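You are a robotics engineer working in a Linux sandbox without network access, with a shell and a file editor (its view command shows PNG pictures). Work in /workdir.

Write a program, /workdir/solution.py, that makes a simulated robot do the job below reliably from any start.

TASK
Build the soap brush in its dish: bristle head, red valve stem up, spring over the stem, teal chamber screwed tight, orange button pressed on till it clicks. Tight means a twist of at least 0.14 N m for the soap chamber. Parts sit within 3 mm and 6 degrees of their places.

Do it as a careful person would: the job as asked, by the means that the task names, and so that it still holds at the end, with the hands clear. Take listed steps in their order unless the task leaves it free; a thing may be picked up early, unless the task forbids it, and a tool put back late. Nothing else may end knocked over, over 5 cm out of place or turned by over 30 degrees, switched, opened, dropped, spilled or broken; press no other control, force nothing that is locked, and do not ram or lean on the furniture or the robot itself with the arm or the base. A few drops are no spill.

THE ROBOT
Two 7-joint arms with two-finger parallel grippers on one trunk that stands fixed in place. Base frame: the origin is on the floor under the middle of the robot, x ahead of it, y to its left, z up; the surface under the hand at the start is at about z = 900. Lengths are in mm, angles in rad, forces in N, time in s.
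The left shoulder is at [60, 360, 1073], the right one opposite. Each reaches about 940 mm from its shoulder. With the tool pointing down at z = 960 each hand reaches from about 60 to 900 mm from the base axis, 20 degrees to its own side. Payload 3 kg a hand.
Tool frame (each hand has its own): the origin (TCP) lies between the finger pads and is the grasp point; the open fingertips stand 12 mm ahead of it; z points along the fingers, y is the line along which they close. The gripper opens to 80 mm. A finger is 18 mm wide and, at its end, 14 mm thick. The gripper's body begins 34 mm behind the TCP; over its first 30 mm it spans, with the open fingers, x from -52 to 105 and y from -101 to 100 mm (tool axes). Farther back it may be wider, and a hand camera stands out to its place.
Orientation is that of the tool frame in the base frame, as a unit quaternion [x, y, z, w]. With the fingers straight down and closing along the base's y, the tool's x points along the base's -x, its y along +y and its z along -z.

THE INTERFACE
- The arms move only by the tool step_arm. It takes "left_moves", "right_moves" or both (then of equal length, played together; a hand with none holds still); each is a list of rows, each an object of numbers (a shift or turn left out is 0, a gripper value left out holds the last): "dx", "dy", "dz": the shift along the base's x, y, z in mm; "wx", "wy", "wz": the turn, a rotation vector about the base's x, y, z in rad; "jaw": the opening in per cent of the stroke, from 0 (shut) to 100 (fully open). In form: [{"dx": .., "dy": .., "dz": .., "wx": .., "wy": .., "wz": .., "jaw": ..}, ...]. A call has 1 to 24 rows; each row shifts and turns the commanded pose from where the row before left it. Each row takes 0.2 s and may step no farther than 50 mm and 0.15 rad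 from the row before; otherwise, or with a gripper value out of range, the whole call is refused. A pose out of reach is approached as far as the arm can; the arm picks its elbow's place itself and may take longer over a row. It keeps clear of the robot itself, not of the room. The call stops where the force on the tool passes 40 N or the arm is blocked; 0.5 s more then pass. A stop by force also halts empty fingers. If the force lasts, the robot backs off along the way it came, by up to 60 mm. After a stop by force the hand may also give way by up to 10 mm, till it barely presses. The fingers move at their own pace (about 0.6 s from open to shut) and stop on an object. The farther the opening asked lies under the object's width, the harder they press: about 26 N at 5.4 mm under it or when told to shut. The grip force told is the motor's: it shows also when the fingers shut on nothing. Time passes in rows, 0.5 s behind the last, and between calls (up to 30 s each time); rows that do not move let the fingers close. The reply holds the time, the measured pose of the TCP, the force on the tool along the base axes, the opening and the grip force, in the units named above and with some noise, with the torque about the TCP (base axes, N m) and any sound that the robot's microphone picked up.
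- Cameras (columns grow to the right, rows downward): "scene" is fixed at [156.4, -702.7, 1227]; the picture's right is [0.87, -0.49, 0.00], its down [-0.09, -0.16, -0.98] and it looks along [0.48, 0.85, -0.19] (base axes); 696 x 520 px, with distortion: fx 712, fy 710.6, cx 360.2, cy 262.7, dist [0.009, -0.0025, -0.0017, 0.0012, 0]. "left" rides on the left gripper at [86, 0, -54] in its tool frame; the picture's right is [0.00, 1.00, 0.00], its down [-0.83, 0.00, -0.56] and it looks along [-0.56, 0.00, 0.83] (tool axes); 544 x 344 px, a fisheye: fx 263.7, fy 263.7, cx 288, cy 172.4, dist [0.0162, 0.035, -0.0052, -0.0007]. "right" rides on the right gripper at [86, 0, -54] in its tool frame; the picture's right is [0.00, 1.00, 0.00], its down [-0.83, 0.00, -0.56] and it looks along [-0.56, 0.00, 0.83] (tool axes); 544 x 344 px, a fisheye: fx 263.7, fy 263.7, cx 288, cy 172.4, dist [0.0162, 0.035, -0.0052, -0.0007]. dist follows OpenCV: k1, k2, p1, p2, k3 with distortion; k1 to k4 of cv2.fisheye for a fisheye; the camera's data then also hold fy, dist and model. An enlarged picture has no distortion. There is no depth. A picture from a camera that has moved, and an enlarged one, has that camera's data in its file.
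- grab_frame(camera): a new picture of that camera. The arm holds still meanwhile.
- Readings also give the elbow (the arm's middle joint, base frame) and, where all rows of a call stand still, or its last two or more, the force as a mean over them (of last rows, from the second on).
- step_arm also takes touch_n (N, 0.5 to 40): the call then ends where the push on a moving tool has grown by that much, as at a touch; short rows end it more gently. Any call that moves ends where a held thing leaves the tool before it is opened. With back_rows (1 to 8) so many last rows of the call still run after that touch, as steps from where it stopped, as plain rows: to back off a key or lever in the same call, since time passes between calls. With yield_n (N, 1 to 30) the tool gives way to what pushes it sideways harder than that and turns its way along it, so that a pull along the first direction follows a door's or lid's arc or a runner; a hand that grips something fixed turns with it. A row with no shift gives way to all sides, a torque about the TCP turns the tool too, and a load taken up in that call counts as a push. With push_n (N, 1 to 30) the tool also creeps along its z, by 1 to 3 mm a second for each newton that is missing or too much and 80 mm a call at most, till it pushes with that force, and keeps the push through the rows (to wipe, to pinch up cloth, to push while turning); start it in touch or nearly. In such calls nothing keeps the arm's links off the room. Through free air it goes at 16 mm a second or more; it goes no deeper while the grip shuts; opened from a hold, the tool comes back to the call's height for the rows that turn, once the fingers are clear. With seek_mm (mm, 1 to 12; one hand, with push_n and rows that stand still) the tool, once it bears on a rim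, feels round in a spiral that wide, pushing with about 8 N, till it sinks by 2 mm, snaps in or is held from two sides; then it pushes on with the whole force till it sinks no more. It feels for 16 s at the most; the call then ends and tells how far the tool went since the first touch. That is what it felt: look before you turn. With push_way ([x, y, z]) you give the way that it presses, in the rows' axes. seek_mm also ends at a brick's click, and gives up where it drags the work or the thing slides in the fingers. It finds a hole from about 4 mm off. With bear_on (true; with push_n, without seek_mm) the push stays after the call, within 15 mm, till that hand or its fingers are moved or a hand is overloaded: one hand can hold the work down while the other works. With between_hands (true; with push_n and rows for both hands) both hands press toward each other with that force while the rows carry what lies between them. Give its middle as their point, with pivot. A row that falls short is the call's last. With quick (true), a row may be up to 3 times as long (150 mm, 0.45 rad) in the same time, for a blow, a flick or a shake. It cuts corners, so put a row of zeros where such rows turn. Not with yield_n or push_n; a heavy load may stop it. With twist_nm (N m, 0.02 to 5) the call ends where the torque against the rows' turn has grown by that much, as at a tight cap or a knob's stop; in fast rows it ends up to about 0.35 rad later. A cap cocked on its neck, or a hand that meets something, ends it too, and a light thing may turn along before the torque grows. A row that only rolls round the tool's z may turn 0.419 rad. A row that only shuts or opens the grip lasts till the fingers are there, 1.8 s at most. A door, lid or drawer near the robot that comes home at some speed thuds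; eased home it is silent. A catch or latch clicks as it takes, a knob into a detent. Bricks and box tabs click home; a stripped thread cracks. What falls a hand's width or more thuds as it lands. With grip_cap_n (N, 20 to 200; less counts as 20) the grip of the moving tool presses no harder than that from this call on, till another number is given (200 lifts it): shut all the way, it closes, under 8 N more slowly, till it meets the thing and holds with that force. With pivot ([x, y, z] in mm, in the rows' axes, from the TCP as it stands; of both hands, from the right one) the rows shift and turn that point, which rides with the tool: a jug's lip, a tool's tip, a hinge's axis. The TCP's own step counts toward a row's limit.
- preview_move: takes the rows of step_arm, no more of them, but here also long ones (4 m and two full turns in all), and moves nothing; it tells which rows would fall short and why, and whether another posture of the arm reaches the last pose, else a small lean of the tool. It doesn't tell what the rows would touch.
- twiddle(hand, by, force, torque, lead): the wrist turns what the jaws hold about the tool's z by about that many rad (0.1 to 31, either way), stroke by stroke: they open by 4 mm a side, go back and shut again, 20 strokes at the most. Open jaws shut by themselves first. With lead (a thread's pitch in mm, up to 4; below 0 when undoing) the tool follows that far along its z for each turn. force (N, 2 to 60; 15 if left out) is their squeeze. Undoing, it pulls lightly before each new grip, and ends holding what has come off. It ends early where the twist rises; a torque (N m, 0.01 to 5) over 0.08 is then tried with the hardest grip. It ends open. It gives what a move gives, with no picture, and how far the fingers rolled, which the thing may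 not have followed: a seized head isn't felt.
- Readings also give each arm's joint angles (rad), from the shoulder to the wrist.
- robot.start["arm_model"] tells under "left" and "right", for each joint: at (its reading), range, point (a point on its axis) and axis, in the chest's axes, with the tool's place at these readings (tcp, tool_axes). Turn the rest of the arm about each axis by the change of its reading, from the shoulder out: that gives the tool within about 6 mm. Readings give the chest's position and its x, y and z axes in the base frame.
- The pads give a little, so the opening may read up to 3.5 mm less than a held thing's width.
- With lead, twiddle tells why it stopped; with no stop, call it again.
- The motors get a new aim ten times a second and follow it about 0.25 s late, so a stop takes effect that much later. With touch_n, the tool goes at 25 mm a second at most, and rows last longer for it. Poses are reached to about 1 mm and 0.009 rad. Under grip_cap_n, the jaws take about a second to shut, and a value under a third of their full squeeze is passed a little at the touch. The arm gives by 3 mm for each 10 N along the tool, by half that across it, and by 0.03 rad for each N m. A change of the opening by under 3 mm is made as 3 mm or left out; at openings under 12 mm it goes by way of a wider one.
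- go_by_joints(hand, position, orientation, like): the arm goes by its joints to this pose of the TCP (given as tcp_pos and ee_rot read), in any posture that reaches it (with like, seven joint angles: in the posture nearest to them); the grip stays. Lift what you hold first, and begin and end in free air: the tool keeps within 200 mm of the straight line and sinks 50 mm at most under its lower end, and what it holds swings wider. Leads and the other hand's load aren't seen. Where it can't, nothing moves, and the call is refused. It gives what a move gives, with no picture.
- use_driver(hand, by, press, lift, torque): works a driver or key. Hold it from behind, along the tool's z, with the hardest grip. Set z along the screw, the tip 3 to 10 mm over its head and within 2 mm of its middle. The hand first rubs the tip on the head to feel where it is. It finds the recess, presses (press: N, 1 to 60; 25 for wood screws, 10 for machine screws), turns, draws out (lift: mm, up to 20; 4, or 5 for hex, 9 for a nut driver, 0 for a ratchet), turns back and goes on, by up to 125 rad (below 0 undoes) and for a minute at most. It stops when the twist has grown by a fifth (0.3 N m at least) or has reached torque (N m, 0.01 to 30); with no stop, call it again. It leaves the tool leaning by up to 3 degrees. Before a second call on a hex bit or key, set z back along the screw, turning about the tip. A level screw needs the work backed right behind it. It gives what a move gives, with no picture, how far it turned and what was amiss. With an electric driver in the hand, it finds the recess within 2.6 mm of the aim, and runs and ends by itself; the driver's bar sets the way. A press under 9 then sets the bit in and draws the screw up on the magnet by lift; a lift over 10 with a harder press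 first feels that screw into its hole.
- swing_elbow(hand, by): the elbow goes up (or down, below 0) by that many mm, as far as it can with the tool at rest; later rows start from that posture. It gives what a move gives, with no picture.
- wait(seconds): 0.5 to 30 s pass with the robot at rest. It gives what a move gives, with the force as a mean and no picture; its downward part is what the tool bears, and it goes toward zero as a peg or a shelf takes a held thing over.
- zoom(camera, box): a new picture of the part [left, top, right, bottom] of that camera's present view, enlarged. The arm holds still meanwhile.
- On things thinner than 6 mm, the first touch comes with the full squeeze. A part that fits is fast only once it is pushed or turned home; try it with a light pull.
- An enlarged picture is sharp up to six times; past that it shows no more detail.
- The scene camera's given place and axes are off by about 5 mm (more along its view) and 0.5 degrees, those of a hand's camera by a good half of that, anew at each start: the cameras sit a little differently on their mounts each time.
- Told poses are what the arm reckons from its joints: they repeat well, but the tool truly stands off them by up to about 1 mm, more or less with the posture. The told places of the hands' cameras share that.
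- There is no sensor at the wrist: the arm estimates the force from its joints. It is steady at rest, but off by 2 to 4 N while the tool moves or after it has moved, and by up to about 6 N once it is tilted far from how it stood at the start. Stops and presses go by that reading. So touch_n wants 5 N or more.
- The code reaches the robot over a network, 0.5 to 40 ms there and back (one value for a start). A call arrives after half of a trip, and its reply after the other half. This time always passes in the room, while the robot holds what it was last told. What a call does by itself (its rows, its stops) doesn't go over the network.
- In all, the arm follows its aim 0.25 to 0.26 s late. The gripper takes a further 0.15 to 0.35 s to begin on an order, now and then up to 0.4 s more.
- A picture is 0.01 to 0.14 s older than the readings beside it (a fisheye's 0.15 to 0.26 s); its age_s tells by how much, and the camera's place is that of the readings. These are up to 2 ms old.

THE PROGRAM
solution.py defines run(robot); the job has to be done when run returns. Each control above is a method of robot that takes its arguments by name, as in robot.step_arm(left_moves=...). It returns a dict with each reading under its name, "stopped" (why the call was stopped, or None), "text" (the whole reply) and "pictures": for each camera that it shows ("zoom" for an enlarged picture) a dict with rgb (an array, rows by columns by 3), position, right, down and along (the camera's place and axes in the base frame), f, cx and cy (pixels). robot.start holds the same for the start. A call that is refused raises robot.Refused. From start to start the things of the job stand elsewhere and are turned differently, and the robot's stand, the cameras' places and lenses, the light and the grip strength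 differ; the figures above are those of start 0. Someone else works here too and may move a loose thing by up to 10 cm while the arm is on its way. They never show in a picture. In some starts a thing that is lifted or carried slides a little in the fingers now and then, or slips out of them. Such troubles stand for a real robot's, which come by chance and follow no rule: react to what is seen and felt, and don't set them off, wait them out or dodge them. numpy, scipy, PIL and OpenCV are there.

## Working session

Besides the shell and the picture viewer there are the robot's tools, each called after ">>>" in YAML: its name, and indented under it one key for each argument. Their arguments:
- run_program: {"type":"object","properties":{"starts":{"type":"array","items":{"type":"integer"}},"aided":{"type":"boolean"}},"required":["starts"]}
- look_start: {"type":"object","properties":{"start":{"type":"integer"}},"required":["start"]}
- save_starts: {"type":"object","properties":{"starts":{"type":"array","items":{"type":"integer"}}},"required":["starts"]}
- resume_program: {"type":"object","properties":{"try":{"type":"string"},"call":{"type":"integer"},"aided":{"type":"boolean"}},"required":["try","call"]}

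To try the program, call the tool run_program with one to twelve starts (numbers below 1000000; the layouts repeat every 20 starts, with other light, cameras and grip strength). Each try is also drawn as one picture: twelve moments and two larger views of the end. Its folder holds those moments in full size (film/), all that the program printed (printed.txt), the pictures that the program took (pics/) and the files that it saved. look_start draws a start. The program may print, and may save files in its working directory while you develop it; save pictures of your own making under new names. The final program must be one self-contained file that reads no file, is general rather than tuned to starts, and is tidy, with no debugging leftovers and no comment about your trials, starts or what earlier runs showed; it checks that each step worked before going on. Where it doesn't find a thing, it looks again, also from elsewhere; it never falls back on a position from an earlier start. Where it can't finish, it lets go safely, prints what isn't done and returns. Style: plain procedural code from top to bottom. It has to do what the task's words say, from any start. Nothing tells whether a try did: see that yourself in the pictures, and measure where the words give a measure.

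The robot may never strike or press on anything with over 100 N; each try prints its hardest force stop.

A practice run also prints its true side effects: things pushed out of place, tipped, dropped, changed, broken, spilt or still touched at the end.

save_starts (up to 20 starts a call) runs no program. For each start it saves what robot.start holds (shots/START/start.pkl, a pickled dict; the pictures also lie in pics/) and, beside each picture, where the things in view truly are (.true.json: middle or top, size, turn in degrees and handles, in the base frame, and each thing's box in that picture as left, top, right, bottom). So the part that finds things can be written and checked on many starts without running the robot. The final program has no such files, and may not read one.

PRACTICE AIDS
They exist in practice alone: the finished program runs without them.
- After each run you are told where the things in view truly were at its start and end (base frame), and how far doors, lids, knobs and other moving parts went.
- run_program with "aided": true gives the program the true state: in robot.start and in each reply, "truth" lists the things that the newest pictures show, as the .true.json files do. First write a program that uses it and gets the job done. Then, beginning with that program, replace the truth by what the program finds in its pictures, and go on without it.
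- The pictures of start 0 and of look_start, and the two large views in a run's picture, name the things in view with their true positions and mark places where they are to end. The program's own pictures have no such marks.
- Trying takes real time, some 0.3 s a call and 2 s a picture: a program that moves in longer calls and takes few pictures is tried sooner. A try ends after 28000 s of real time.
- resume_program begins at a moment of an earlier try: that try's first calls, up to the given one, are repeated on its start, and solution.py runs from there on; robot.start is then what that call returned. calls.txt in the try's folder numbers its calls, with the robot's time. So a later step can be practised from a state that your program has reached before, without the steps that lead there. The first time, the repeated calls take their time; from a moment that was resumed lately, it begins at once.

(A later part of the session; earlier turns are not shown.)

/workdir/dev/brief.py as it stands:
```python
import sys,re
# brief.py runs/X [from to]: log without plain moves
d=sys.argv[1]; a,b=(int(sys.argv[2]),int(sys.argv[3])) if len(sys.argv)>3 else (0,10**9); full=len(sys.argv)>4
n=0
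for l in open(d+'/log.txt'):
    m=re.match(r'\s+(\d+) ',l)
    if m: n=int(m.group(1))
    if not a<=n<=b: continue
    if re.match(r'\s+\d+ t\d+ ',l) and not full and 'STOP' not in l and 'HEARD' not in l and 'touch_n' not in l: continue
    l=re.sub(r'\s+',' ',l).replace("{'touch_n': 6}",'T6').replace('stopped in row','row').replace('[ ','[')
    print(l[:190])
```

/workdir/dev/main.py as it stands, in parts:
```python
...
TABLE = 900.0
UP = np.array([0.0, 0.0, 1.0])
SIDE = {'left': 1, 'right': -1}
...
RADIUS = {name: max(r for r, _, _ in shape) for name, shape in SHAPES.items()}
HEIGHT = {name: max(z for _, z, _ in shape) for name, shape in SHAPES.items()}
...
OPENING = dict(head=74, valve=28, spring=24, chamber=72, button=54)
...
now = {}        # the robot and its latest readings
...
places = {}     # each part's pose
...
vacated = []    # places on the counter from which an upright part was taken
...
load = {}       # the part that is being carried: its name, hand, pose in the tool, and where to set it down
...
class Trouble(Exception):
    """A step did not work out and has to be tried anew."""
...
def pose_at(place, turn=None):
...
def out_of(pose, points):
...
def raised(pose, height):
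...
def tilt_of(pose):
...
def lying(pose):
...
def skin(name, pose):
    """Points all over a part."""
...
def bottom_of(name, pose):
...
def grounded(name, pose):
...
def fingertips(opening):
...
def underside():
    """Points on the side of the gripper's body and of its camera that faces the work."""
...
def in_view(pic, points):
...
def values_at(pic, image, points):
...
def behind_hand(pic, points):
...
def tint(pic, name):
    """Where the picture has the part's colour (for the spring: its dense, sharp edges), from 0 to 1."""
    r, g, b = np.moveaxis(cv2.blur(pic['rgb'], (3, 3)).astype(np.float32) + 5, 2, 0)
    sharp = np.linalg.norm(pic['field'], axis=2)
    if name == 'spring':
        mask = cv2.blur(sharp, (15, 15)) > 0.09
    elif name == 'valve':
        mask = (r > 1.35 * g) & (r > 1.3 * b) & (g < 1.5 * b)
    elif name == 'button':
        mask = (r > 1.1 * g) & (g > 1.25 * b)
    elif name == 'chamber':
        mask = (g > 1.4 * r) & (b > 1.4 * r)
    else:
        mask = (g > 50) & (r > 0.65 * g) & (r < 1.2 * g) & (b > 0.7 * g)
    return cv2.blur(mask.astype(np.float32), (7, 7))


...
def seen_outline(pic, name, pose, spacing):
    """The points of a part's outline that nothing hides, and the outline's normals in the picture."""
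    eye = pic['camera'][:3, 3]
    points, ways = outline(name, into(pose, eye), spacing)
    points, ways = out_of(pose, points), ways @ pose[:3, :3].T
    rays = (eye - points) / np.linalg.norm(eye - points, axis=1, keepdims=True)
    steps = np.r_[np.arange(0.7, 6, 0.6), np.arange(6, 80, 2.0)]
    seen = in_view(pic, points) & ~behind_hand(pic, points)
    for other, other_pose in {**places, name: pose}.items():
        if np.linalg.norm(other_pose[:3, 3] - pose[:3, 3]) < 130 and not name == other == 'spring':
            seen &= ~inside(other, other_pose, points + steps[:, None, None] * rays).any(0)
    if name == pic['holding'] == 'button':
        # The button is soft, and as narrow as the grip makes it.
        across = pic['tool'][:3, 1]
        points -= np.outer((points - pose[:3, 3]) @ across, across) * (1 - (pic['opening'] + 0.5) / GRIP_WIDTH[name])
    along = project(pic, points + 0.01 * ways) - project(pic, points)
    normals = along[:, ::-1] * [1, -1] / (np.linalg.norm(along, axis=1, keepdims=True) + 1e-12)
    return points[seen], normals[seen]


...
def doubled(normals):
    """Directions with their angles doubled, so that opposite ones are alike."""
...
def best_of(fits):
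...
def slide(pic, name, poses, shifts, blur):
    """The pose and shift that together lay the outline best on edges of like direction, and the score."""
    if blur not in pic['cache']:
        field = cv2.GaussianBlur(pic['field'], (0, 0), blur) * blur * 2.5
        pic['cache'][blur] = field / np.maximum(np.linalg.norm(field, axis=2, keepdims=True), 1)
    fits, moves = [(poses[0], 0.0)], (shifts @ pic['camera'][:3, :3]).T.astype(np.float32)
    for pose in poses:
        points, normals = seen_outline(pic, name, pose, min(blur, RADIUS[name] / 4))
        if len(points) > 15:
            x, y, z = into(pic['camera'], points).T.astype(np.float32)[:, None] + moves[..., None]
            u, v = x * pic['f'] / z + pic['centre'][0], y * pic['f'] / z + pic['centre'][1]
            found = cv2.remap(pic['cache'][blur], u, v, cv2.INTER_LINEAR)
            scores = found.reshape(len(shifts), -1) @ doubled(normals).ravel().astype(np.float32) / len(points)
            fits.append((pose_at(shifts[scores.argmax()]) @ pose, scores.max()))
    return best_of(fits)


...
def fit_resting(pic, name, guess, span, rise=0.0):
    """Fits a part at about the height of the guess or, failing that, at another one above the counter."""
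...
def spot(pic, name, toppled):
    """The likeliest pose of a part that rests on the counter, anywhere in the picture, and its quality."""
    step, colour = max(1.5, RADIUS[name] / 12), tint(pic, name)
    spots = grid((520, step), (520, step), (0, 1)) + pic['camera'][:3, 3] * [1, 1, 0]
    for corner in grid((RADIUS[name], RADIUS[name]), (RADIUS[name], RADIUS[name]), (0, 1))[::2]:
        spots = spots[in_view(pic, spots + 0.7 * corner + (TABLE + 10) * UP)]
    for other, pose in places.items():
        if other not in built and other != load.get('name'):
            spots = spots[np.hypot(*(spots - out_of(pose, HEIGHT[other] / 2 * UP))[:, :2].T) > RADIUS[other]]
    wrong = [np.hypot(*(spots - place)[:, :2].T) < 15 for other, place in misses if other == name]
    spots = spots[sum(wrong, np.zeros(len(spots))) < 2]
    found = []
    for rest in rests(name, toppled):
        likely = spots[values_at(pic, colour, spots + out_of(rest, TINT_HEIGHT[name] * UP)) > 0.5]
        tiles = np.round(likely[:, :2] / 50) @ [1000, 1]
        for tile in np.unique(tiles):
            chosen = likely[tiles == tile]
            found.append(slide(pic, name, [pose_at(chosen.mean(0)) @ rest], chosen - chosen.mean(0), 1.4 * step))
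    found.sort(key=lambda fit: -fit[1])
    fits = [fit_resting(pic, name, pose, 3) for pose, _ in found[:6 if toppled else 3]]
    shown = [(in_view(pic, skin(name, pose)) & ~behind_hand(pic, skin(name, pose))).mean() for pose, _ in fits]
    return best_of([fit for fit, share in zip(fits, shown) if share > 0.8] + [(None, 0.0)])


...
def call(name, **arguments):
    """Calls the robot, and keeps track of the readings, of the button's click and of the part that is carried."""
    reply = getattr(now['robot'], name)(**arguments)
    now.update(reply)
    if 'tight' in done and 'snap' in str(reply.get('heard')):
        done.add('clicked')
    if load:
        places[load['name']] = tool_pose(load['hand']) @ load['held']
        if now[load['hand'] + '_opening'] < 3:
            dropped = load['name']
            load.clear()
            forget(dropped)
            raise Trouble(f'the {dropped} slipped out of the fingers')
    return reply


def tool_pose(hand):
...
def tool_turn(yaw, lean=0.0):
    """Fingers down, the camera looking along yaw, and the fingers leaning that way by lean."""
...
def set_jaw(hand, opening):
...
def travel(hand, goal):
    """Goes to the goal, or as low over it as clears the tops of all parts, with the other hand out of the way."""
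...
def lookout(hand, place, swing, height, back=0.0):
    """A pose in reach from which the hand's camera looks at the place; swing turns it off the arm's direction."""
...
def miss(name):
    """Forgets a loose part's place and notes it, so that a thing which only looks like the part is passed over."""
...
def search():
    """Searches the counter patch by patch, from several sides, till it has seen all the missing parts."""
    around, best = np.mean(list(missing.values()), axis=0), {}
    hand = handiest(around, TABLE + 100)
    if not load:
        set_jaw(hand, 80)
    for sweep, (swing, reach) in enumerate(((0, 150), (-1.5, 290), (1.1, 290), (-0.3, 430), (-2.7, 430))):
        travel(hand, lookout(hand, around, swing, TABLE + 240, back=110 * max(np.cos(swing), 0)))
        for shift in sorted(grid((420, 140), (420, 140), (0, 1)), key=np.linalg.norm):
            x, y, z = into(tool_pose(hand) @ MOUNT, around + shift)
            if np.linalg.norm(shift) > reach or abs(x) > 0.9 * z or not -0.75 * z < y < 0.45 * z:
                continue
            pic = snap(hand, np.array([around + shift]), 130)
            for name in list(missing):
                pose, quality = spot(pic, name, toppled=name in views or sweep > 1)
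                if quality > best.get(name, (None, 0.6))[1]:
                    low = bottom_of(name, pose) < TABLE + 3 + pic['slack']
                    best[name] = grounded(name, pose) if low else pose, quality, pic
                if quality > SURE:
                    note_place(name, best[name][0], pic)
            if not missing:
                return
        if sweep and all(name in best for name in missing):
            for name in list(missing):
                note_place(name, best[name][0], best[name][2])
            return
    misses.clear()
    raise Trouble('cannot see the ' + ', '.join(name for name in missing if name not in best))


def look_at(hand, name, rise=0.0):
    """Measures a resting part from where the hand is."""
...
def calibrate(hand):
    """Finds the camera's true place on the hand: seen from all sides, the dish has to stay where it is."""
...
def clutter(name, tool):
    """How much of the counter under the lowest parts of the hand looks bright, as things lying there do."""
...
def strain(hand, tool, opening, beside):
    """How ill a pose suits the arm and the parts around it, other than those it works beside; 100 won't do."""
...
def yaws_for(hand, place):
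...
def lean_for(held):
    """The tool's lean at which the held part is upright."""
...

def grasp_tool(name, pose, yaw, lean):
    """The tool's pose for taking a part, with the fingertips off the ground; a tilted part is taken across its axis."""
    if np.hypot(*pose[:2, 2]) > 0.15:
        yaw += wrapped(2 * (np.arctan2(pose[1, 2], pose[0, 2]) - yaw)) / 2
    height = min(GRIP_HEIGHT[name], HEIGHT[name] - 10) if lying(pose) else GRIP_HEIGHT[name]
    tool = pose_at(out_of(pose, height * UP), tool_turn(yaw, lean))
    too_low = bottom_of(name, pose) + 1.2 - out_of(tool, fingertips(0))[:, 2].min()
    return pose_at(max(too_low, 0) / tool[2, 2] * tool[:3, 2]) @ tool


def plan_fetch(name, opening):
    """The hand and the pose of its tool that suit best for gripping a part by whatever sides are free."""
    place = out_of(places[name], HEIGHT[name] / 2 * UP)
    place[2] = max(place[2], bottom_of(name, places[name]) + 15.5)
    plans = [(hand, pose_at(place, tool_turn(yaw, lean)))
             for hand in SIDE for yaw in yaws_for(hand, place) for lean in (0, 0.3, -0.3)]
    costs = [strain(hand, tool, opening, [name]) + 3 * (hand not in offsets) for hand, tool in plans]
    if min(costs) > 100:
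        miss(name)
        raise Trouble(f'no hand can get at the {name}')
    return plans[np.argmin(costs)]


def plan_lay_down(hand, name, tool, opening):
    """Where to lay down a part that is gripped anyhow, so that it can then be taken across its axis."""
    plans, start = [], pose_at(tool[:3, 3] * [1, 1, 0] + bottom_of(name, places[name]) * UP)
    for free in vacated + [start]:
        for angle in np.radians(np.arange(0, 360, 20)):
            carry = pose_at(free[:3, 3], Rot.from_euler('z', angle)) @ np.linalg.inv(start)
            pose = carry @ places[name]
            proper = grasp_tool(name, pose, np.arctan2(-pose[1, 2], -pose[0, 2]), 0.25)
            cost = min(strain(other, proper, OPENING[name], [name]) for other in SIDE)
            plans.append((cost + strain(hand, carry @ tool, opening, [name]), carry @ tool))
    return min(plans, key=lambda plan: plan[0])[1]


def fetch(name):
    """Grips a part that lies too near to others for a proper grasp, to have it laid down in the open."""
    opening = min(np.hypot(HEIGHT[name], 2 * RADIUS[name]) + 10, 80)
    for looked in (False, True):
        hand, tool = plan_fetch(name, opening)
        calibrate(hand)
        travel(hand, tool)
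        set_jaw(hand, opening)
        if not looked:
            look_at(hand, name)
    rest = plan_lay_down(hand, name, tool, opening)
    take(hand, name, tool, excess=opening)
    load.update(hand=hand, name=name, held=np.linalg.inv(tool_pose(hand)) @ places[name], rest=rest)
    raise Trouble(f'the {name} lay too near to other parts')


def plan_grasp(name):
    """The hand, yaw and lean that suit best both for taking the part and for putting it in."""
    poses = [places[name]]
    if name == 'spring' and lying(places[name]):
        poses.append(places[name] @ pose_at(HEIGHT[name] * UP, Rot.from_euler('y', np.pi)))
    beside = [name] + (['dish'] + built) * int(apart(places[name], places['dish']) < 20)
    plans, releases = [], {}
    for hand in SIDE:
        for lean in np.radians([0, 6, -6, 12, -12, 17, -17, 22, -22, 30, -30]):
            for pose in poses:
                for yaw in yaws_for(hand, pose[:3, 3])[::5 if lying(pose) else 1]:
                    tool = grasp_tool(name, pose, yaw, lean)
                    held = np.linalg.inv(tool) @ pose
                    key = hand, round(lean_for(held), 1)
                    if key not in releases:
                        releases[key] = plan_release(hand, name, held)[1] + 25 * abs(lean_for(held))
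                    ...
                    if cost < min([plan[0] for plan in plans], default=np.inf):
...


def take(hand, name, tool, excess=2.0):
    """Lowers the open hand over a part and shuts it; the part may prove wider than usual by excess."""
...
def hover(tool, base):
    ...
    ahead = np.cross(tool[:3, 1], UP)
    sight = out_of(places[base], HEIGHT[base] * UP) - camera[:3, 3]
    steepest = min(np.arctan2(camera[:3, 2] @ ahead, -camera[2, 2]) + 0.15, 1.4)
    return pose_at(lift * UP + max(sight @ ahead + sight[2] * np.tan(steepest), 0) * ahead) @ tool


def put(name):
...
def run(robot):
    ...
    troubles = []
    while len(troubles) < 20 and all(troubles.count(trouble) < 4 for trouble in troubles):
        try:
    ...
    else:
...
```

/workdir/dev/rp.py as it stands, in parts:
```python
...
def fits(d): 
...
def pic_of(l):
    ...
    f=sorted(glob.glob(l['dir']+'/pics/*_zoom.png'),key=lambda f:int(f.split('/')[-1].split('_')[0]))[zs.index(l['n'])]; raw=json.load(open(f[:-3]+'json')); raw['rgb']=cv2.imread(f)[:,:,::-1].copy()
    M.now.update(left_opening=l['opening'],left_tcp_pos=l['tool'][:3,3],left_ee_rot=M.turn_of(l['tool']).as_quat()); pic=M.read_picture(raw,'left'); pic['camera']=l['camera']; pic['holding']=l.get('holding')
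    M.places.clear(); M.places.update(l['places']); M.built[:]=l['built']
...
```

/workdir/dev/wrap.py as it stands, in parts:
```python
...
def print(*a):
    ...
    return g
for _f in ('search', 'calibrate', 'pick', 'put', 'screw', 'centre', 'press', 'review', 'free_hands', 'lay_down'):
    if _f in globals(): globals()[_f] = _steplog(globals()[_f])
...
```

```bash
cd /workdir && python3 dev/brief.py runs/031_start28 18 135| cut -c1-190 | grep -v "review\|free_hands\|dish q\|askew head"
```

```text
 offsets {'left': array([-1.9, 2.4, 0.9])} 
 24 fit_resting head q0.01 [456.4 177.5 900.0 t0.0] true [384 162 900-946 t0] 0.1s 
Trouble: the head is not where it was seen. 
>> calibrate left 
 offsets {'left': array([-1.9, 2.4, 0.9])} 
>> search 
 30 spot head q1.02 [382.7 162.5 955.5 t180.0] true [384 162 900-946 t0] 4.3s 
>> pick head 
>> calibrate left 
 offsets {'left': array([-1.9, 2.4, 0.9])} 
 32 fit_resting head q1.09 [384.2 162.6 955.5 t180.0] true [384 162 900-946 t0] 0.1s 
>> calibrate left 
 offsets {'left': array([-1.9, 2.4, 0.9])} 
 34 t64 l n10 T6 [384.6 162.4 932.5] yaw-107 lean0.0 o80.0 F[0.8 2.1 -1.6] Tz0.2 
Trouble: the head lay too near to other parts. 
 38 t74 l n15 T6 [384.5 162.7 932.6] yaw-46 lean0.1 o52.2 F[1.1 1.9 -0.4] Tz0.12 STOP row 15 (left 
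>> calibrate left 
 offsets {'left': array([-1.9, 2.4, 0.9])} 
>> search 
 46 spot head q1.02 [384.3 162.3 900.0 t0.0] true [385 162 900-946 t0] 3.6s 
>> pick head 
>> calibrate left 
 offsets {'left': array([-1.9, 2.4, 0.9])} 
 49 fit_resting head q1.24 [385.1 162.1 900.0 t0.0] true [385 162 900-946 t0] 0.1s 
 51 t100 l n9 T6 [385. 161.7 934. ] yaw-106 lean0.4 o73.9 F[0.4 -1.1 -1.6] Tz0.08 
>> put head 
 55 fit_held head q0.89 [581.8 -94.0 965.9 t0.2] true [581 -94 966-1012 t0] held [0.3 0.5 33.6] guess [0.3 0. 33.8] 0.1s 
 57 t111 l n9 T6 [581.3 -94.4 938.9] yaw-41 lean0.2 o52.1 F[0.4 0.4 -0.8] Tz0.17 STOP row 9 (left h 
>> pick valve 
>> calibrate left 
 offsets {'left': array([-1.9, 2.4, 0.9])} 
 63 fit_resting valve q1.22 [458.6 13.8 900.0 t0.0] true [458 14 900-944 t0] 0.0s 
 65 t122 l n9 T6 [458.9 13.8 934.8] yaw-41 lean0.2 o28.3 F[-0.9 0.1 -1.8] Tz0.09 
>> put valve 
 67 t124 l n5 [458.6 14.1 1001.1] yaw-41 lean0.2 o0.0 F[1.4 2.1 -1.1] Tz0.08 STOP row 4 (left hand): the held thing left the tool; the commanded pose is now the measured one 
Trouble: the valve slipped out of the fingers. 
>> calibrate left 
 offsets {'left': array([-1.9, 2.4, 0.9])} 
 72 fit_askew valve q0.00 [576.9 -89.8 939.0 t0.0] true [487 2 900-918 t90] 0.9s 
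>> search 
 75 spot valve q1.21 [486.1 2.2 908.9 t90.0] true [487 2 900-918 t90] 1.0s 
>> pick valve 
>> calibrate left 
 offsets {'left': array([-1.9, 2.4, 0.9])} 
 78 fit_resting valve q1.36 [487.1 2.0 908.9 t90.0] true [487 2 900-918 t90] 0.1s 
 80 t145 l n13 T6 [501.9 -4.3 915.6] yaw-24 lean29.9 o27.7 F[-0.1 -0.6 -0.6] Tz0.05 
>> put valve 
 85 fit_held valve q0.80 [606.5 -84.8 997.3 t0.3] true [606 -85 997-1041 t0] held [29.7 0.4 25.4] guess [29.7 0. 24.8] 0.0s 
 85 fit_near head q1.29 [580.7 -94.2 905.0 t0.0] true [581 -94 905-951 t0] 0.1s 
 88 t158 l n9 T6 [574.5 -97.1 977.6] yaw19 lean60.4 o6.7 F[0.1 -0.4 -1.8] Tz0.31 STOP row 9 (left h 
 91 fit_askew valve q0.96 [581.6 -94.4 939.0 t0.0] true [581 -95 939-983 t0] 0.1s 
>> pick spring 
>> calibrate left 
 offsets {'left': array([-1.9, 2.4, 0.9])} 
 96 fit_resting spring q1.07 [628.7 141.3 900.0 t0.0] true [629 141 900-924 t0] 0.1s 
 98 t175 l n18 T6 [628.6 142. 920.5] yaw-21 lean0.3 o23.6 F[1. 1.2 -1.1] Tz0.19 
>> put spring 
 100 t178 l n6 [628. 141.9 1017.9] yaw-21 lean0.4 o0.0 F[-1. 1.7 -1.8] Tz0.06 STOP row 6 (left hand): the held thing left the tool; the commanded pose is now the measured one 
Trouble: the spring slipped out of the fingers. 
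>> calibrate left 
 offsets {'left': array([-1.9, 2.4, 0.9])} 
 105 fit_askew valve q0.96 [581.4 -95.1 939.0 t0.0] true [581 -95 939-983 t0] 0.1s 
 106 fit_askew spring q0.00 [572.5 -89.6 957.0 t0.0] true [628 139 899-915 t90] 5.4s 
>> search 
 109 spot spring q0.82 [628.2 139.9 907.2 t90.0] true [628 139 899-915 t90] 1.7s 
>> pick spring 
>> calibrate left 
 offsets {'left': array([-1.9, 2.4, 0.9])} 
 112 fit_resting spring q0.84 [627.6 138.7 907.2 t90.0] true [628 139 899-915 t90] 0.6s 
>> calibrate left 
 offsets {'left': array([-1.9, 2.4, 0.9])} 
 114 fit_resting spring q0.87 [627.5 138.5 907.2 t90.0] true [628 139 899-915 t90] 0.7s 
 116 t213 l n20 T6 [630.6 141.3 914.9] yaw-131 lean17.0 o24.3 F[-1.2 -0.6 -0.3] Tz0.09 
>> put spring 
 121 fit_held spring q0.66 [536.4 -110.6 1020.4 t0.2] true [537 -110 1019-1043 t2] held [-13.4 0.4 10.6] guess [-13.4 0. 12.1] 1.3s 
 121 fit_near valve q0.86 [581.1 -95.1 939.0 t0.0] true [581 -95 939-983 t0] 0.0s 
 124 t229 l n14 T6 [575.7 -96.2 974.2] yaw-161 lean72.8 o13.7 F[0.3 1.3 -2.4] Tz0.17 STOP row 14 (left 
 127 fit_askew spring q0.83 [581.1 -94.9 957.0 t0.0] true [581 -95 957-981 t0] 0.1s 
>> pick chamber 
>> calibrate left 
 offsets {'left': array([-1.9, 2.4, 0.9])} 
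 132 fit_resting chamber q1.04 [641.4 4.1 900.0 t0.0] true [641 4 900-952 t0] 0.1s 
>> calibrate left 
 offsets {'left': array([-1.9, 2.4, 0.9])} 
 134 fit_resting chamber q1.16 [641.3 3.8 900.0 t0.0] true [641 4 900-952 t0] 0.1s 
```

```bash
cd /workdir
sed -i "s/pic=M.read_picture(raw,'left'); pic\['camera'\]=l\['camera'\];/pic=M.read_picture(raw,'left'); pic['camera']=l['camera']; pic['tool']=l['tool']; pic['slack']=0;/" dev/rp.py
sed -i "s/^for _f in ('search', 'calibrate', /for _f in ('search', 'fetch', 'turn_over', /" dev/wrap.py
python3 dev/rp.py runs/031_start38 21f 84f 95 106f runs/031_start28 30 32 runs/031_start29 83f:head 109f:head
```

```text
(no output)
```

View /tmp/a.png

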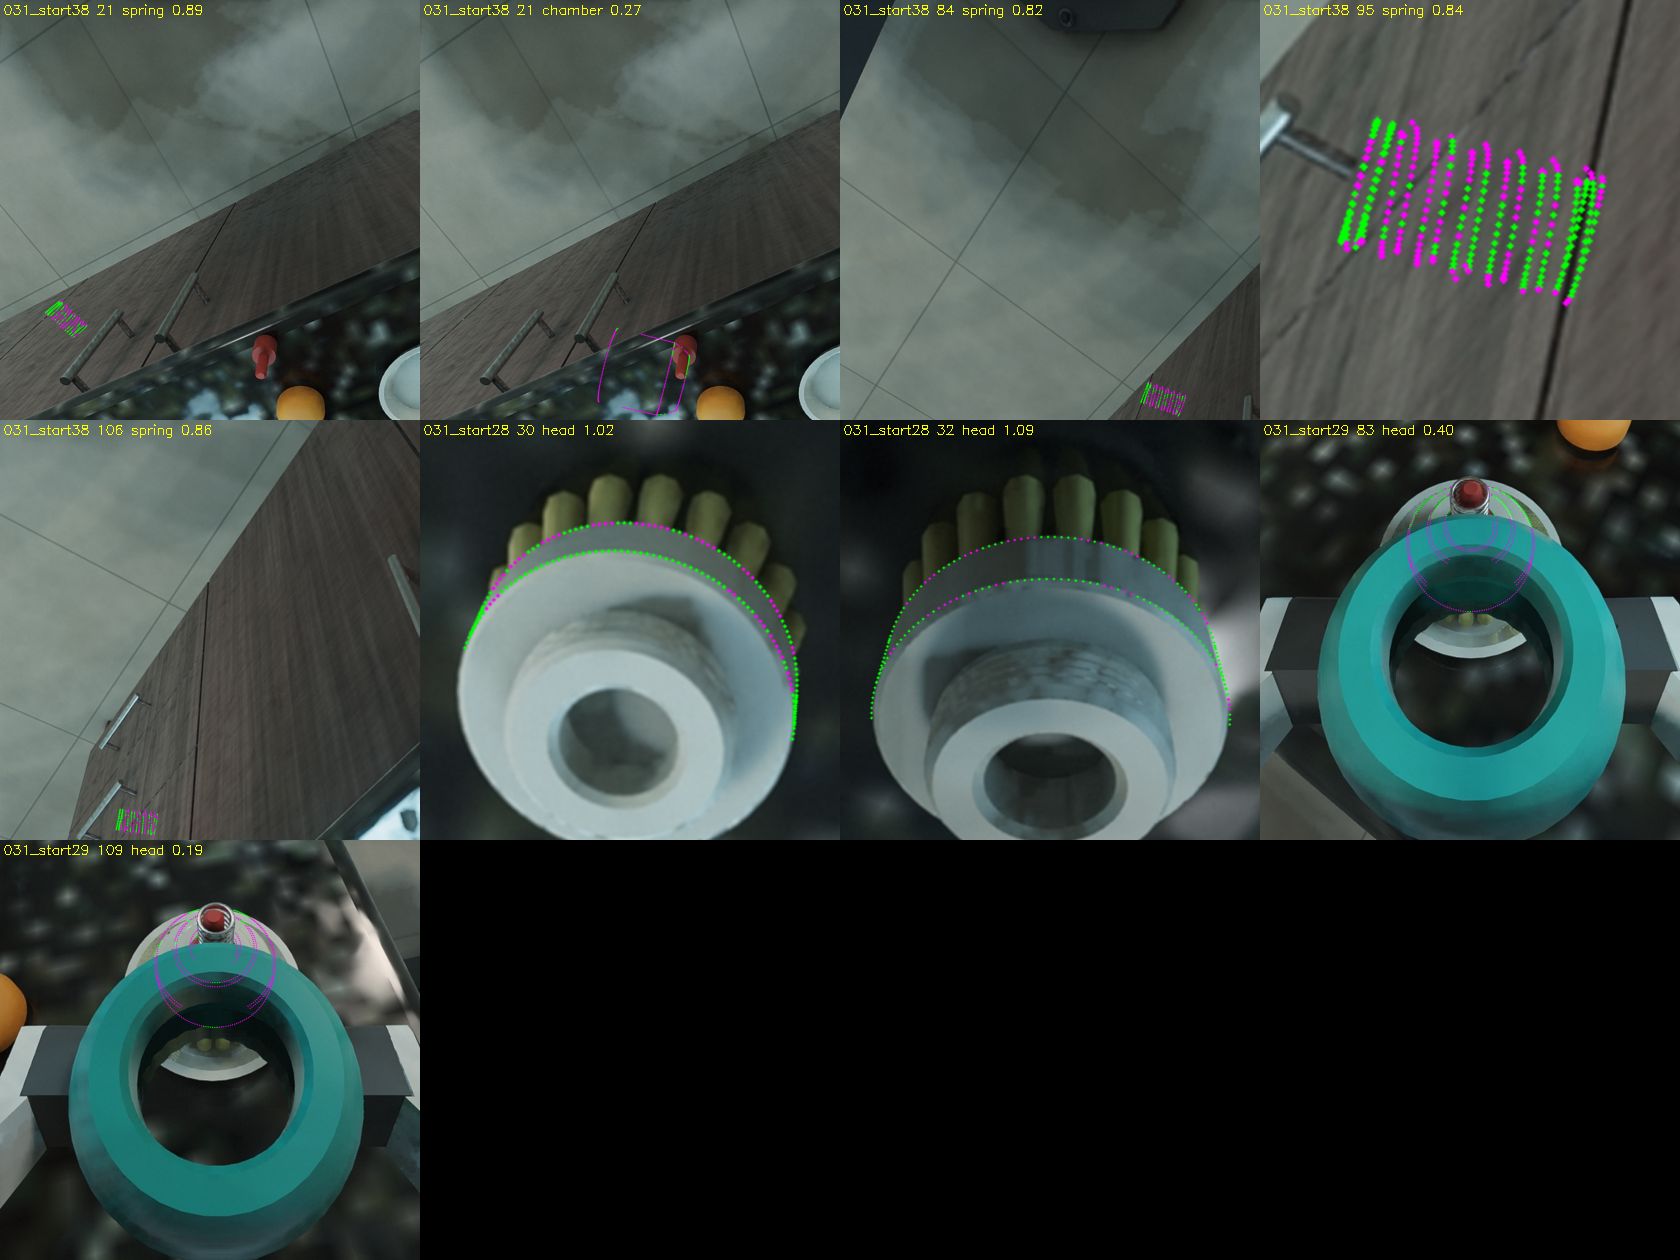

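```bash
cd /workdir && cat > /tmp/t5.py <<'EOF'
import sys; sys.path.insert(0,'dev')
from rp import *
T=[];F=[]
for d in sorted(glob.glob('runs/02[5679]_*')+glob.glob('runs/031_*')):
    for l in fits(d):
        t=l['truth'].get('valve spring')
        if l['name']!='spring' or l['pose'] is None or l['q']<0.5 or l['f'] not in('spot','fit_askew') or not t: continue
        try: pic=pic_of(l)
        except Exception: continue
        mid=M.out_of(l['pose'],12*M.UP); ok=np.linalg.norm(mid-t['centre'])<25
        g=np.sqrt(cv2.blur(pic['rgb'],(3,3))[...,1].astype(np.float32)+5)
        c=cv2.morphologyEx(g,cv2.MORPH_GRADIENT,np.ones((15,15),np.uint8))
        P=M.seen_outline(pic,'spring',l['pose'],1.0)[0]
        (T if ok else F).append((round(float(M.values_at(pic,c,mid[None])[0]),1),round(float(np.median(M.values_at(pic,c,P))),1)))
print('true',sorted(T)); print('false',sorted(F))
EOF
python3 /tmp/t5.py
```

```text
true [(1.0, 4.1), (2.0, 4.5), (2.4, 4.7), (3.9, 6.3), (4.5, 6.3), (4.6, 7.0), (4.8, 7.0), (4.9, 7.4), (5.1, 6.0), (5.1, 6.9), (5.1, 8.1), (5.2, 7.0), (5.3, 7.2), (5.4, 6.6), (5.4, 8.1), (5.4, 8.2), (5.5, 6.0), (5.5, 7.3), (5.6, 6.6), (5.6, 6.9), (5.6, 7.4), (5.9, 6.6), (6.0, 6.4), (6.2, 7.9), (6.4, 6.8), (6.4, 7.6), (6.8, 7.4), (7.7, 7.9), (7.8, 7.3), (8.0, 7.4), (8.0, 8.0), (8.1, 7.6), (8.2, 7.5), (8.2, 7.6), (8.2, 7.6), (8.3, 7.7), (8.4, 7.4), (9.2, 7.2), (9.2, 8.4)]
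false [(0.8, 0.9), (0.8, 1.1), (0.9, 0.9), (0.9, 1.2), (0.9, 1.3), (1.1, 1.2), (1.6, 1.4), (1.9, 1.2)]
```

```bash
cd /workdir && python3 - <<'EOF'
p='/workdir/dev/main.py'; s=open(p).read()
def rep(a,b):
    global s
    assert s.count(a)==1,(s.count(a),a)
    s=s.replace(a,b)
rep('''(for the spring: its dense, sharp edges), from 0 to 1."""''','''(for the spring: its dense, glinting edges), from 0 to 1."""''')
rep("""    sharp = np.linalg.norm(pic['field'], axis=2)
    if name == 'spring':
        mask = cv2.blur(sharp, (15, 15)) > 0.09
""","""    if name == 'spring':
        contrast = cv2.morphologyEx(np.sqrt(g), cv2.MORPH_GRADIENT, np.ones((15, 15), np.uint8))
        mask = (cv2.blur(np.linalg.norm(pic['field'], axis=2), (15, 15)) > 0.09) & (contrast > 2.5)
""")
rep("""    steps = np.r_[np.arange(0.7, 6, 0.6), np.arange(6, 80, 2.0)]
""","""    steps = np.r_[np.arange(0.7, 6, 0.6), np.arange(6, 60, 2.0), np.arange(60, 150, 4.0)]
""")
rep("- pose[:3, 3]) < 130 and not","- pose[:3, 3]) < 170 and not")
rep("""doubled(normals).ravel().astype(np.float32) / len(points)
            fits.append((pose_at(shifts[scores.argmax()]) @ pose, scores.max()))""","""doubled(normals).ravel().astype(np.float32)
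            fits.append((pose_at(shifts[scores.argmax()]) @ pose, scores.max() / np.sqrt(len(points))))""")
rep("""    fits = [fit_resting(pic, name, pose, 3) for pose, _ in found[:6 if toppled else 3]]
    shown = [(in_view(pic, skin(name, pose)) & ~behind_hand(pic, skin(name, pose))).mean() for pose, _ in fits]
    return best_of([fit for fit, share in zip(fits, shown) if share > 0.8] + [(None, 0.0)])
""","""    fits = [((None, 0.0), 0.0)]
    for guess, _ in found[:6 if toppled else 3]:
        pose, quality = fit_resting(pic, name, guess, 3)
        if (in_view(pic, skin(name, pose)) & ~behind_hand(pic, skin(name, pose))).mean() > 0.8:
            # Of two poses that fit alike, the one that explains more edges is the likelier.
            fits.append(((pose, quality), quality * np.sqrt(len(seen_outline(pic, name, pose, 1.0)[0]))))
    return best_of(fits)[0]
""")
rep("""        if now[load['hand'] + '_opening'] < 3:
""","""        if now[load['hand'] + '_opening'] < 3 or 'left the tool' in str(reply.get('stopped')):
""")
rep("""        travel(hand, lookout(hand, around, swing, TABLE + 240,""","""        if places and any(name not in views for name in missing):
            around = raised(np.mean(list(places.values()), axis=0), TABLE)[:3, 3]
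        travel(hand, lookout(hand, around, swing, TABLE + 240,""")
rep("toppled=name in views or sweep > 1)","toppled=name in views or sweep > 2)")
rep("""    sight = out_of(places[base], HEIGHT[base] * UP) - camera[:3, 3]
    steepest = min(np.arctan2(camera[:3, 2] @ ahead, -camera[2, 2]) + 0.15, 1.4)
""","""    sight = out_of(places[base], HEIGHT[base] * UP) - camera[:3, 3]
    held = skin(load['name'], pose_at(lift * UP) @ tool @ load['held']) - camera[:3, 3]
    past_held = np.arctan2(held @ ahead, -held[:, 2]).min() - 0.1 * np.hypot(*tool[:2, 2])
    steepest = min(np.arctan2(camera[:3, 2] @ ahead, -camera[2, 2]) + 0.15, past_held, 1.4)
""")
a=s.index("def plan_fetch("); b=s.index("def plan_grasp(name)")
s=s[:a]+'''def plan_fetch(name, opening):
    """The hand and tool pose that suit best for gripping a part by any free sides, leaning so as to right it later."""
    pose, plans = places[name], []
    for lean in np.radians([0, 17, -17, 30, -30, -45]):
        for hand in SIDE:
            for yaw in yaws_for(hand, pose[:3, 3]):
                tool = off_ground(name, pose, pose_at(out_of(pose, HEIGHT[name] / 2 * UP), tool_turn(yaw, lean)))
                held = np.linalg.inv(tool) @ pose
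                cost = 40 * abs(lean_for(held)) + 40 * abs(held[1, 2]) + 3 * (hand not in offsets)
                effort = strain(hand, tool, opening, [name])
                if effort < 100:
                    plans.append((cost + effort + 15 * clutter(name, tool), hand, tool))
    if not plans:
        miss(name)
        raise Trouble(f'no hand can get at the {name}')
    return min(plans, key=lambda plan: plan[0])[1:]


def plan_lay_down(hand, name, opening):
    """Where to let go of the held part: as upright as can be, low over the counter, and easy to take again."""
    plans = []
    for free in vacated + [grounded(name, raised(places[name], TABLE))][:not vacated]:
        for lean in np.radians([35, 17, 0, -17, -30, -45, -55, -65, -75]):
            for yaw in yaws_for(hand, free[:3, 3]):
                tool = pose_at(free[:3, 3], tool_turn(yaw, lean))
                tool = pose_at((TABLE - bottom_of(name, tool @ load['held'])) * UP) @ tool
                fall = max(TABLE + 9 - out_of(tool, underside())[:, 2].min(), 0)
                tool = pose_at(fall * UP) @ tool
                pose = grounded(name, tool @ load['held'])
                again = grasp_tool(name, pose, np.arctan2(-pose[1, 2], -pose[0, 2]), 0.25 * lying(pose))
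                cost = strain(hand, tool, opening, [name]) + 0.6 * tilt_of(pose) + 0.02 * fall ** 2
                plans.append((cost + min(strain(other, again, OPENING[name], [name]) for other in SIDE), tool))
    return min(plans, key=lambda plan: plan[0])[1]


def fetch(name):
    """Moves a part that cannot be put in as it lies: into the open, and turned as far toward upright as can be."""
    opening = min(np.hypot(HEIGHT[name], 2 * RADIUS[name]) + 10, 80)
    for looked in (False, True):
        hand, tool = plan_fetch(name, opening)
        calibrate(hand)
        travel(hand, tool)
        set_jaw(hand, opening)
        if not looked:
            look_at(hand, name)
    take(hand, name, tool, excess=opening)
    load.update(hand=hand, name=name, held=np.linalg.inv(tool_pose(hand)) @ places[name])
    load['rest'] = plan_lay_down(hand, name, opening)
    raise Trouble(f'the {name} has to be laid down anew')


'''+s[b:]
rep('''def grasp_tool(name, pose, yaw, lean):
    """The tool's pose for taking a part, with the fingertips off the ground; a tilted part is taken across its axis."""''','''def off_ground(name, pose, tool):
    """The tool drawn back till its fingertips clear what the part rests on."""
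    too_low = bottom_of(name, pose) + 1.2 - out_of(tool, fingertips(0))[:, 2].min()
    return pose_at(max(too_low, 0) / tool[2, 2] * tool[:3, 2]) @ tool


def grasp_tool(name, pose, yaw, lean):
    """The tool's pose for taking a part; a tilted part is taken across its axis."""''')
rep("""    tool = pose_at(out_of(pose, height * UP), tool_turn(yaw, lean))
    too_low = bottom_of(name, pose) + 1.2 - out_of(tool, fingertips(0))[:, 2].min()
    return pose_at(max(too_low, 0) / tool[2, 2] * tool[:3, 2]) @ tool
""","""    return off_ground(name, pose, pose_at(out_of(pose, height * UP), tool_turn(yaw, lean)))
""")
open(p,'w').write(s)
EOF
grep -n "def clutter" -A14 dev/main.py; grep -n "def strain" -A18 dev/main.py; awk 'length>120' dev/main.py
```

```text
757:def clutter(name, tool):
758-    """How much of the counter under the lowest parts of the hand looks bright, as things lying there do."""
759-    pic, share = views[name], 0.0
760-    green = pic['rgb'][..., 1]
761-    bright = cv2.dilate((cv2.medianBlur(green, 9) > 1.3 * np.percentile(green, 30) + 30).astype(np.uint8), None)
762-    for points in (fingertips(OPENING[name] + 6), underside()):
763-        points = out_of(tool, points)
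764-        points = points[points[:, 2] < TABLE + 22] * [1, 1, 0]
765-        if len(points):
766-            share += np.mean([values_at(pic, bright, points + (TABLE + height) * UP) for height in (4, 18)])
767-    return share
768-
769-
770-def strain(hand, tool, opening, beside):
771-    """How ill a pose suits the arm and the parts around it, other than those it works beside; 100 won't do."""
770:def strain(hand, tool, opening, beside):
771-    """How ill a pose suits the arm and the parts around it, other than those it works beside; 100 won't do."""
772-    others = [skin(other, pose) for other, pose in places.items() if other not in beside and apart(pose, tool) < 330]
773-    gap = hand_gap(tool, opening, np.vstack(others)) if others else np.inf
774-    low = out_of(tool, underside())[:, 2].min() - TABLE
775-    far = max(stretch(hand, tool), stretch(hand, pose_at(50 * UP) @ tool))
776-    yaw = yaw_of(hand, tool)
777-    cost = 100 * (far > 708 or gap < 2 or low < 6 or abs(yaw - middle_yaw(hand, tool[:3, 3])) > 2.7)
778-    cost += max(far - 670, 0) / 8 + max(14 - gap, 0) + 0.6 * max(26 - low, 0)
779-    cost += sum(5 * np.cos(yaw - bad) ** 2 for other, bad in barred if other == beside[0])
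780-    if tilt_of(tool) > 135:
781-        return cost + abs(yaw - bearing(hand, tool[:3, 3]))
782-    # A hand that leans far is best held with its wrist to one side and toward the robot, and well off the counter.
783-    pointing = abs(wrapped(np.arctan2(tool[1, 2], tool[0, 2]) - bearing(hand, tool[:3, 3])))
784-    return cost + 8 * abs(pointing - 1.1) + 100 * (pointing < 0.5 or tilt_of(tool) < 95)
785-
786-
787-def yaws_for(hand, place):
788-    return middle_yaw(hand, place) + np.radians(np.arange(-150, 151, 15))
```

```bash
cd /workdir && python3 - <<'EOF'
p='/workdir/dev/main.py'; s=open(p).read()
def rep(a,b):
    global s
    assert s.count(a)==1,(s.count(a),a)
    s=s.replace(a,b)
rep("for free in vacated + [grounded(name, raised(places[name], TABLE))][:not vacated]:","for free in vacated or [places[name]]:")
rep("""    green = pic['rgb'][..., 1]
    bright = cv2.dilate((cv2.medianBlur(green, 9) > 1.3 * np.percentile(green, 30) + 30).astype(np.uint8), None)
""","""    if 'bright' not in pic:
        green = cv2.medianBlur(pic['rgb'][..., 1], 9)
        pic['bright'] = cv2.dilate((green > 1.3 * np.percentile(green, 30) + 30).astype(np.uint8), None)
""")
rep("values_at(pic, bright, points + (TABLE + height) * UP) for height in (4, 18)])","values_at(pic, pic['bright'], points + (TABLE + z) * UP) for z in (4, 18)])")
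rep("len(troubles) < 20 and all(troubles.count(trouble) < 4 for","len(troubles) < 30 and all(troubles.count(trouble) < 6 for")
open(p,'w').write(s)
EOF
cat > dev/tumble.sh <<'EOF'
#!/bin/bash
# tumble.sh "dict(head=2, button=1)" -> program that first turns these parts that many quarter turns the wrong way
cd /workdir
sed "s/40 \* abs(lean_for(held)) + 40/40 * abs(np.pi * _FLIP[0] - abs(lean_for(held))) + 40/; s/0.6 \* tilt_of(pose) + /0.6 * abs(180 * _FLIP[0] - tilt_of(pose)) + /" dev/main.py > solution.py
cat dev/wrap.py >> solution.py
cat >> solution.py <<EOT
_FLIP, _TODO, _install = [0], $1, install
def install(name):
    if _TODO.get(name, 0) > 0 and tilt_of(places[name]) < 135:
        _TODO[name] -= 1; _FLIP[0] = 1
        if not vacated: vacated.append(places[name])
        try: fetch(name)
        except Trouble as t: raise Trouble('HARNESS ' + name + str(_TODO[name]) + ' ' + str(t))
        finally: _FLIP[0] = 0
    _TODO[name] = 0
    _install(name)
EOT
grep -c _FLIP solution.py
EOF
chmod +x dev/tumble.sh; dev/tumble.sh "dict(head=2,chamber=2,button=2)"
```

```text
5
```

>>> run_program:
  starts: [5]
  aided: true

```text
start 5: the program ran to its end; ended at 496 s after 262 calls; force stops 0; side effects: none; picture: runs/032_start5/film.png
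truly, at the start (base frame, mm): brush dish middle [392.0, 21.0, 908.0], turned -114.0 degrees; bristle head middle [615.0, -84.0, 923.0], turned 119.0 degrees; brush valve middle [540.0, 4.0, 922.0], turned 78.0 degrees; valve spring middle [488.0, 84.0, 912.0], turned 30.0 degrees; soap chamber middle [501.0, -68.0, 926.0], turned 152.0 degrees; push button middle [541.0, -134.0, 912.0], turned 50.0 degrees; kitchen scale tare button middle [584.0, 119.0, 919.0], slid to -0.0 (shut 0.0, open 2.0); kitchen scale middle [601.0, 219.0, 909.0], turned -42.0 degrees; knob middle [749.0, 425.0, 1175.0], turned -45.0 degrees; kitchen roll middle [749.0, 425.0, 1024.0], turned -45.0 degrees
truly, at the end (base frame, mm): brush dish middle [392.0, 22.0, 908.0], turned -115.0 degrees; bristle head middle [392.0, 22.0, 928.0], turned 150.0 degrees; brush valve middle [393.0, 22.0, 961.0], turned 72.0 degrees; valve spring middle [392.0, 22.0, 969.0], turned 61.0 degrees; soap chamber middle [392.0, 22.0, 965.0], turned -121.0 degrees; push button middle [392.0, 22.0, 997.0], turned 119.0 degrees; kitchen scale tare button middle [584.0, 119.0, 919.0], slid to -0.0 (shut 0.0, open 2.0); kitchen scale middle [601.0, 219.0, 909.0], turned -42.0 degrees; kitchen roll middle [749.0, 425.0, 1024.0], turned -45.0 degrees; dish cloth middle [755.0, 16.0, 904.0], its own corners [[621.0, 16.0, 903.0], [755.0, -117.0, 904.0], [886.0, 18.0, 903.0], [754.0, 146.0, 903.0]], 100% lying open
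truly, parts that move: kitchen scale tare button slides from 0 (shut) to 2 (open) mm: -0 at the start, -0 to -0 on the way, -0 at the end; blender speed dial turns from 0 (shut) to 120 (open) degrees: 0 at the start, 0 to 0 on the way, 0 at the end; dial turns from 0 (shut) to 355 (open) degrees: 0 at the start, 0 to 0 on the way, 0 at the end; left crockery cupboard door turns from 0 (shut) to 100 (open) degrees: 0 at the start, 0 to 0 on the way, 0 at the end
23 Trouble: HARNESS head1 the head has to be laid down anew.
39 Trouble: HARNESS head0 the head has to be laid down anew.
99 Trouble: HARNESS chamber1 the chamber has to be laid down anew.
119 Trouble: HARNESS chamber0 the hand met something beside the chamber.
185 Trouble: HARNESS button1 the button has to be laid down anew.
208 Trouble: HARNESS button0 the button has to be laid down anew.
261 The brush is built.
```

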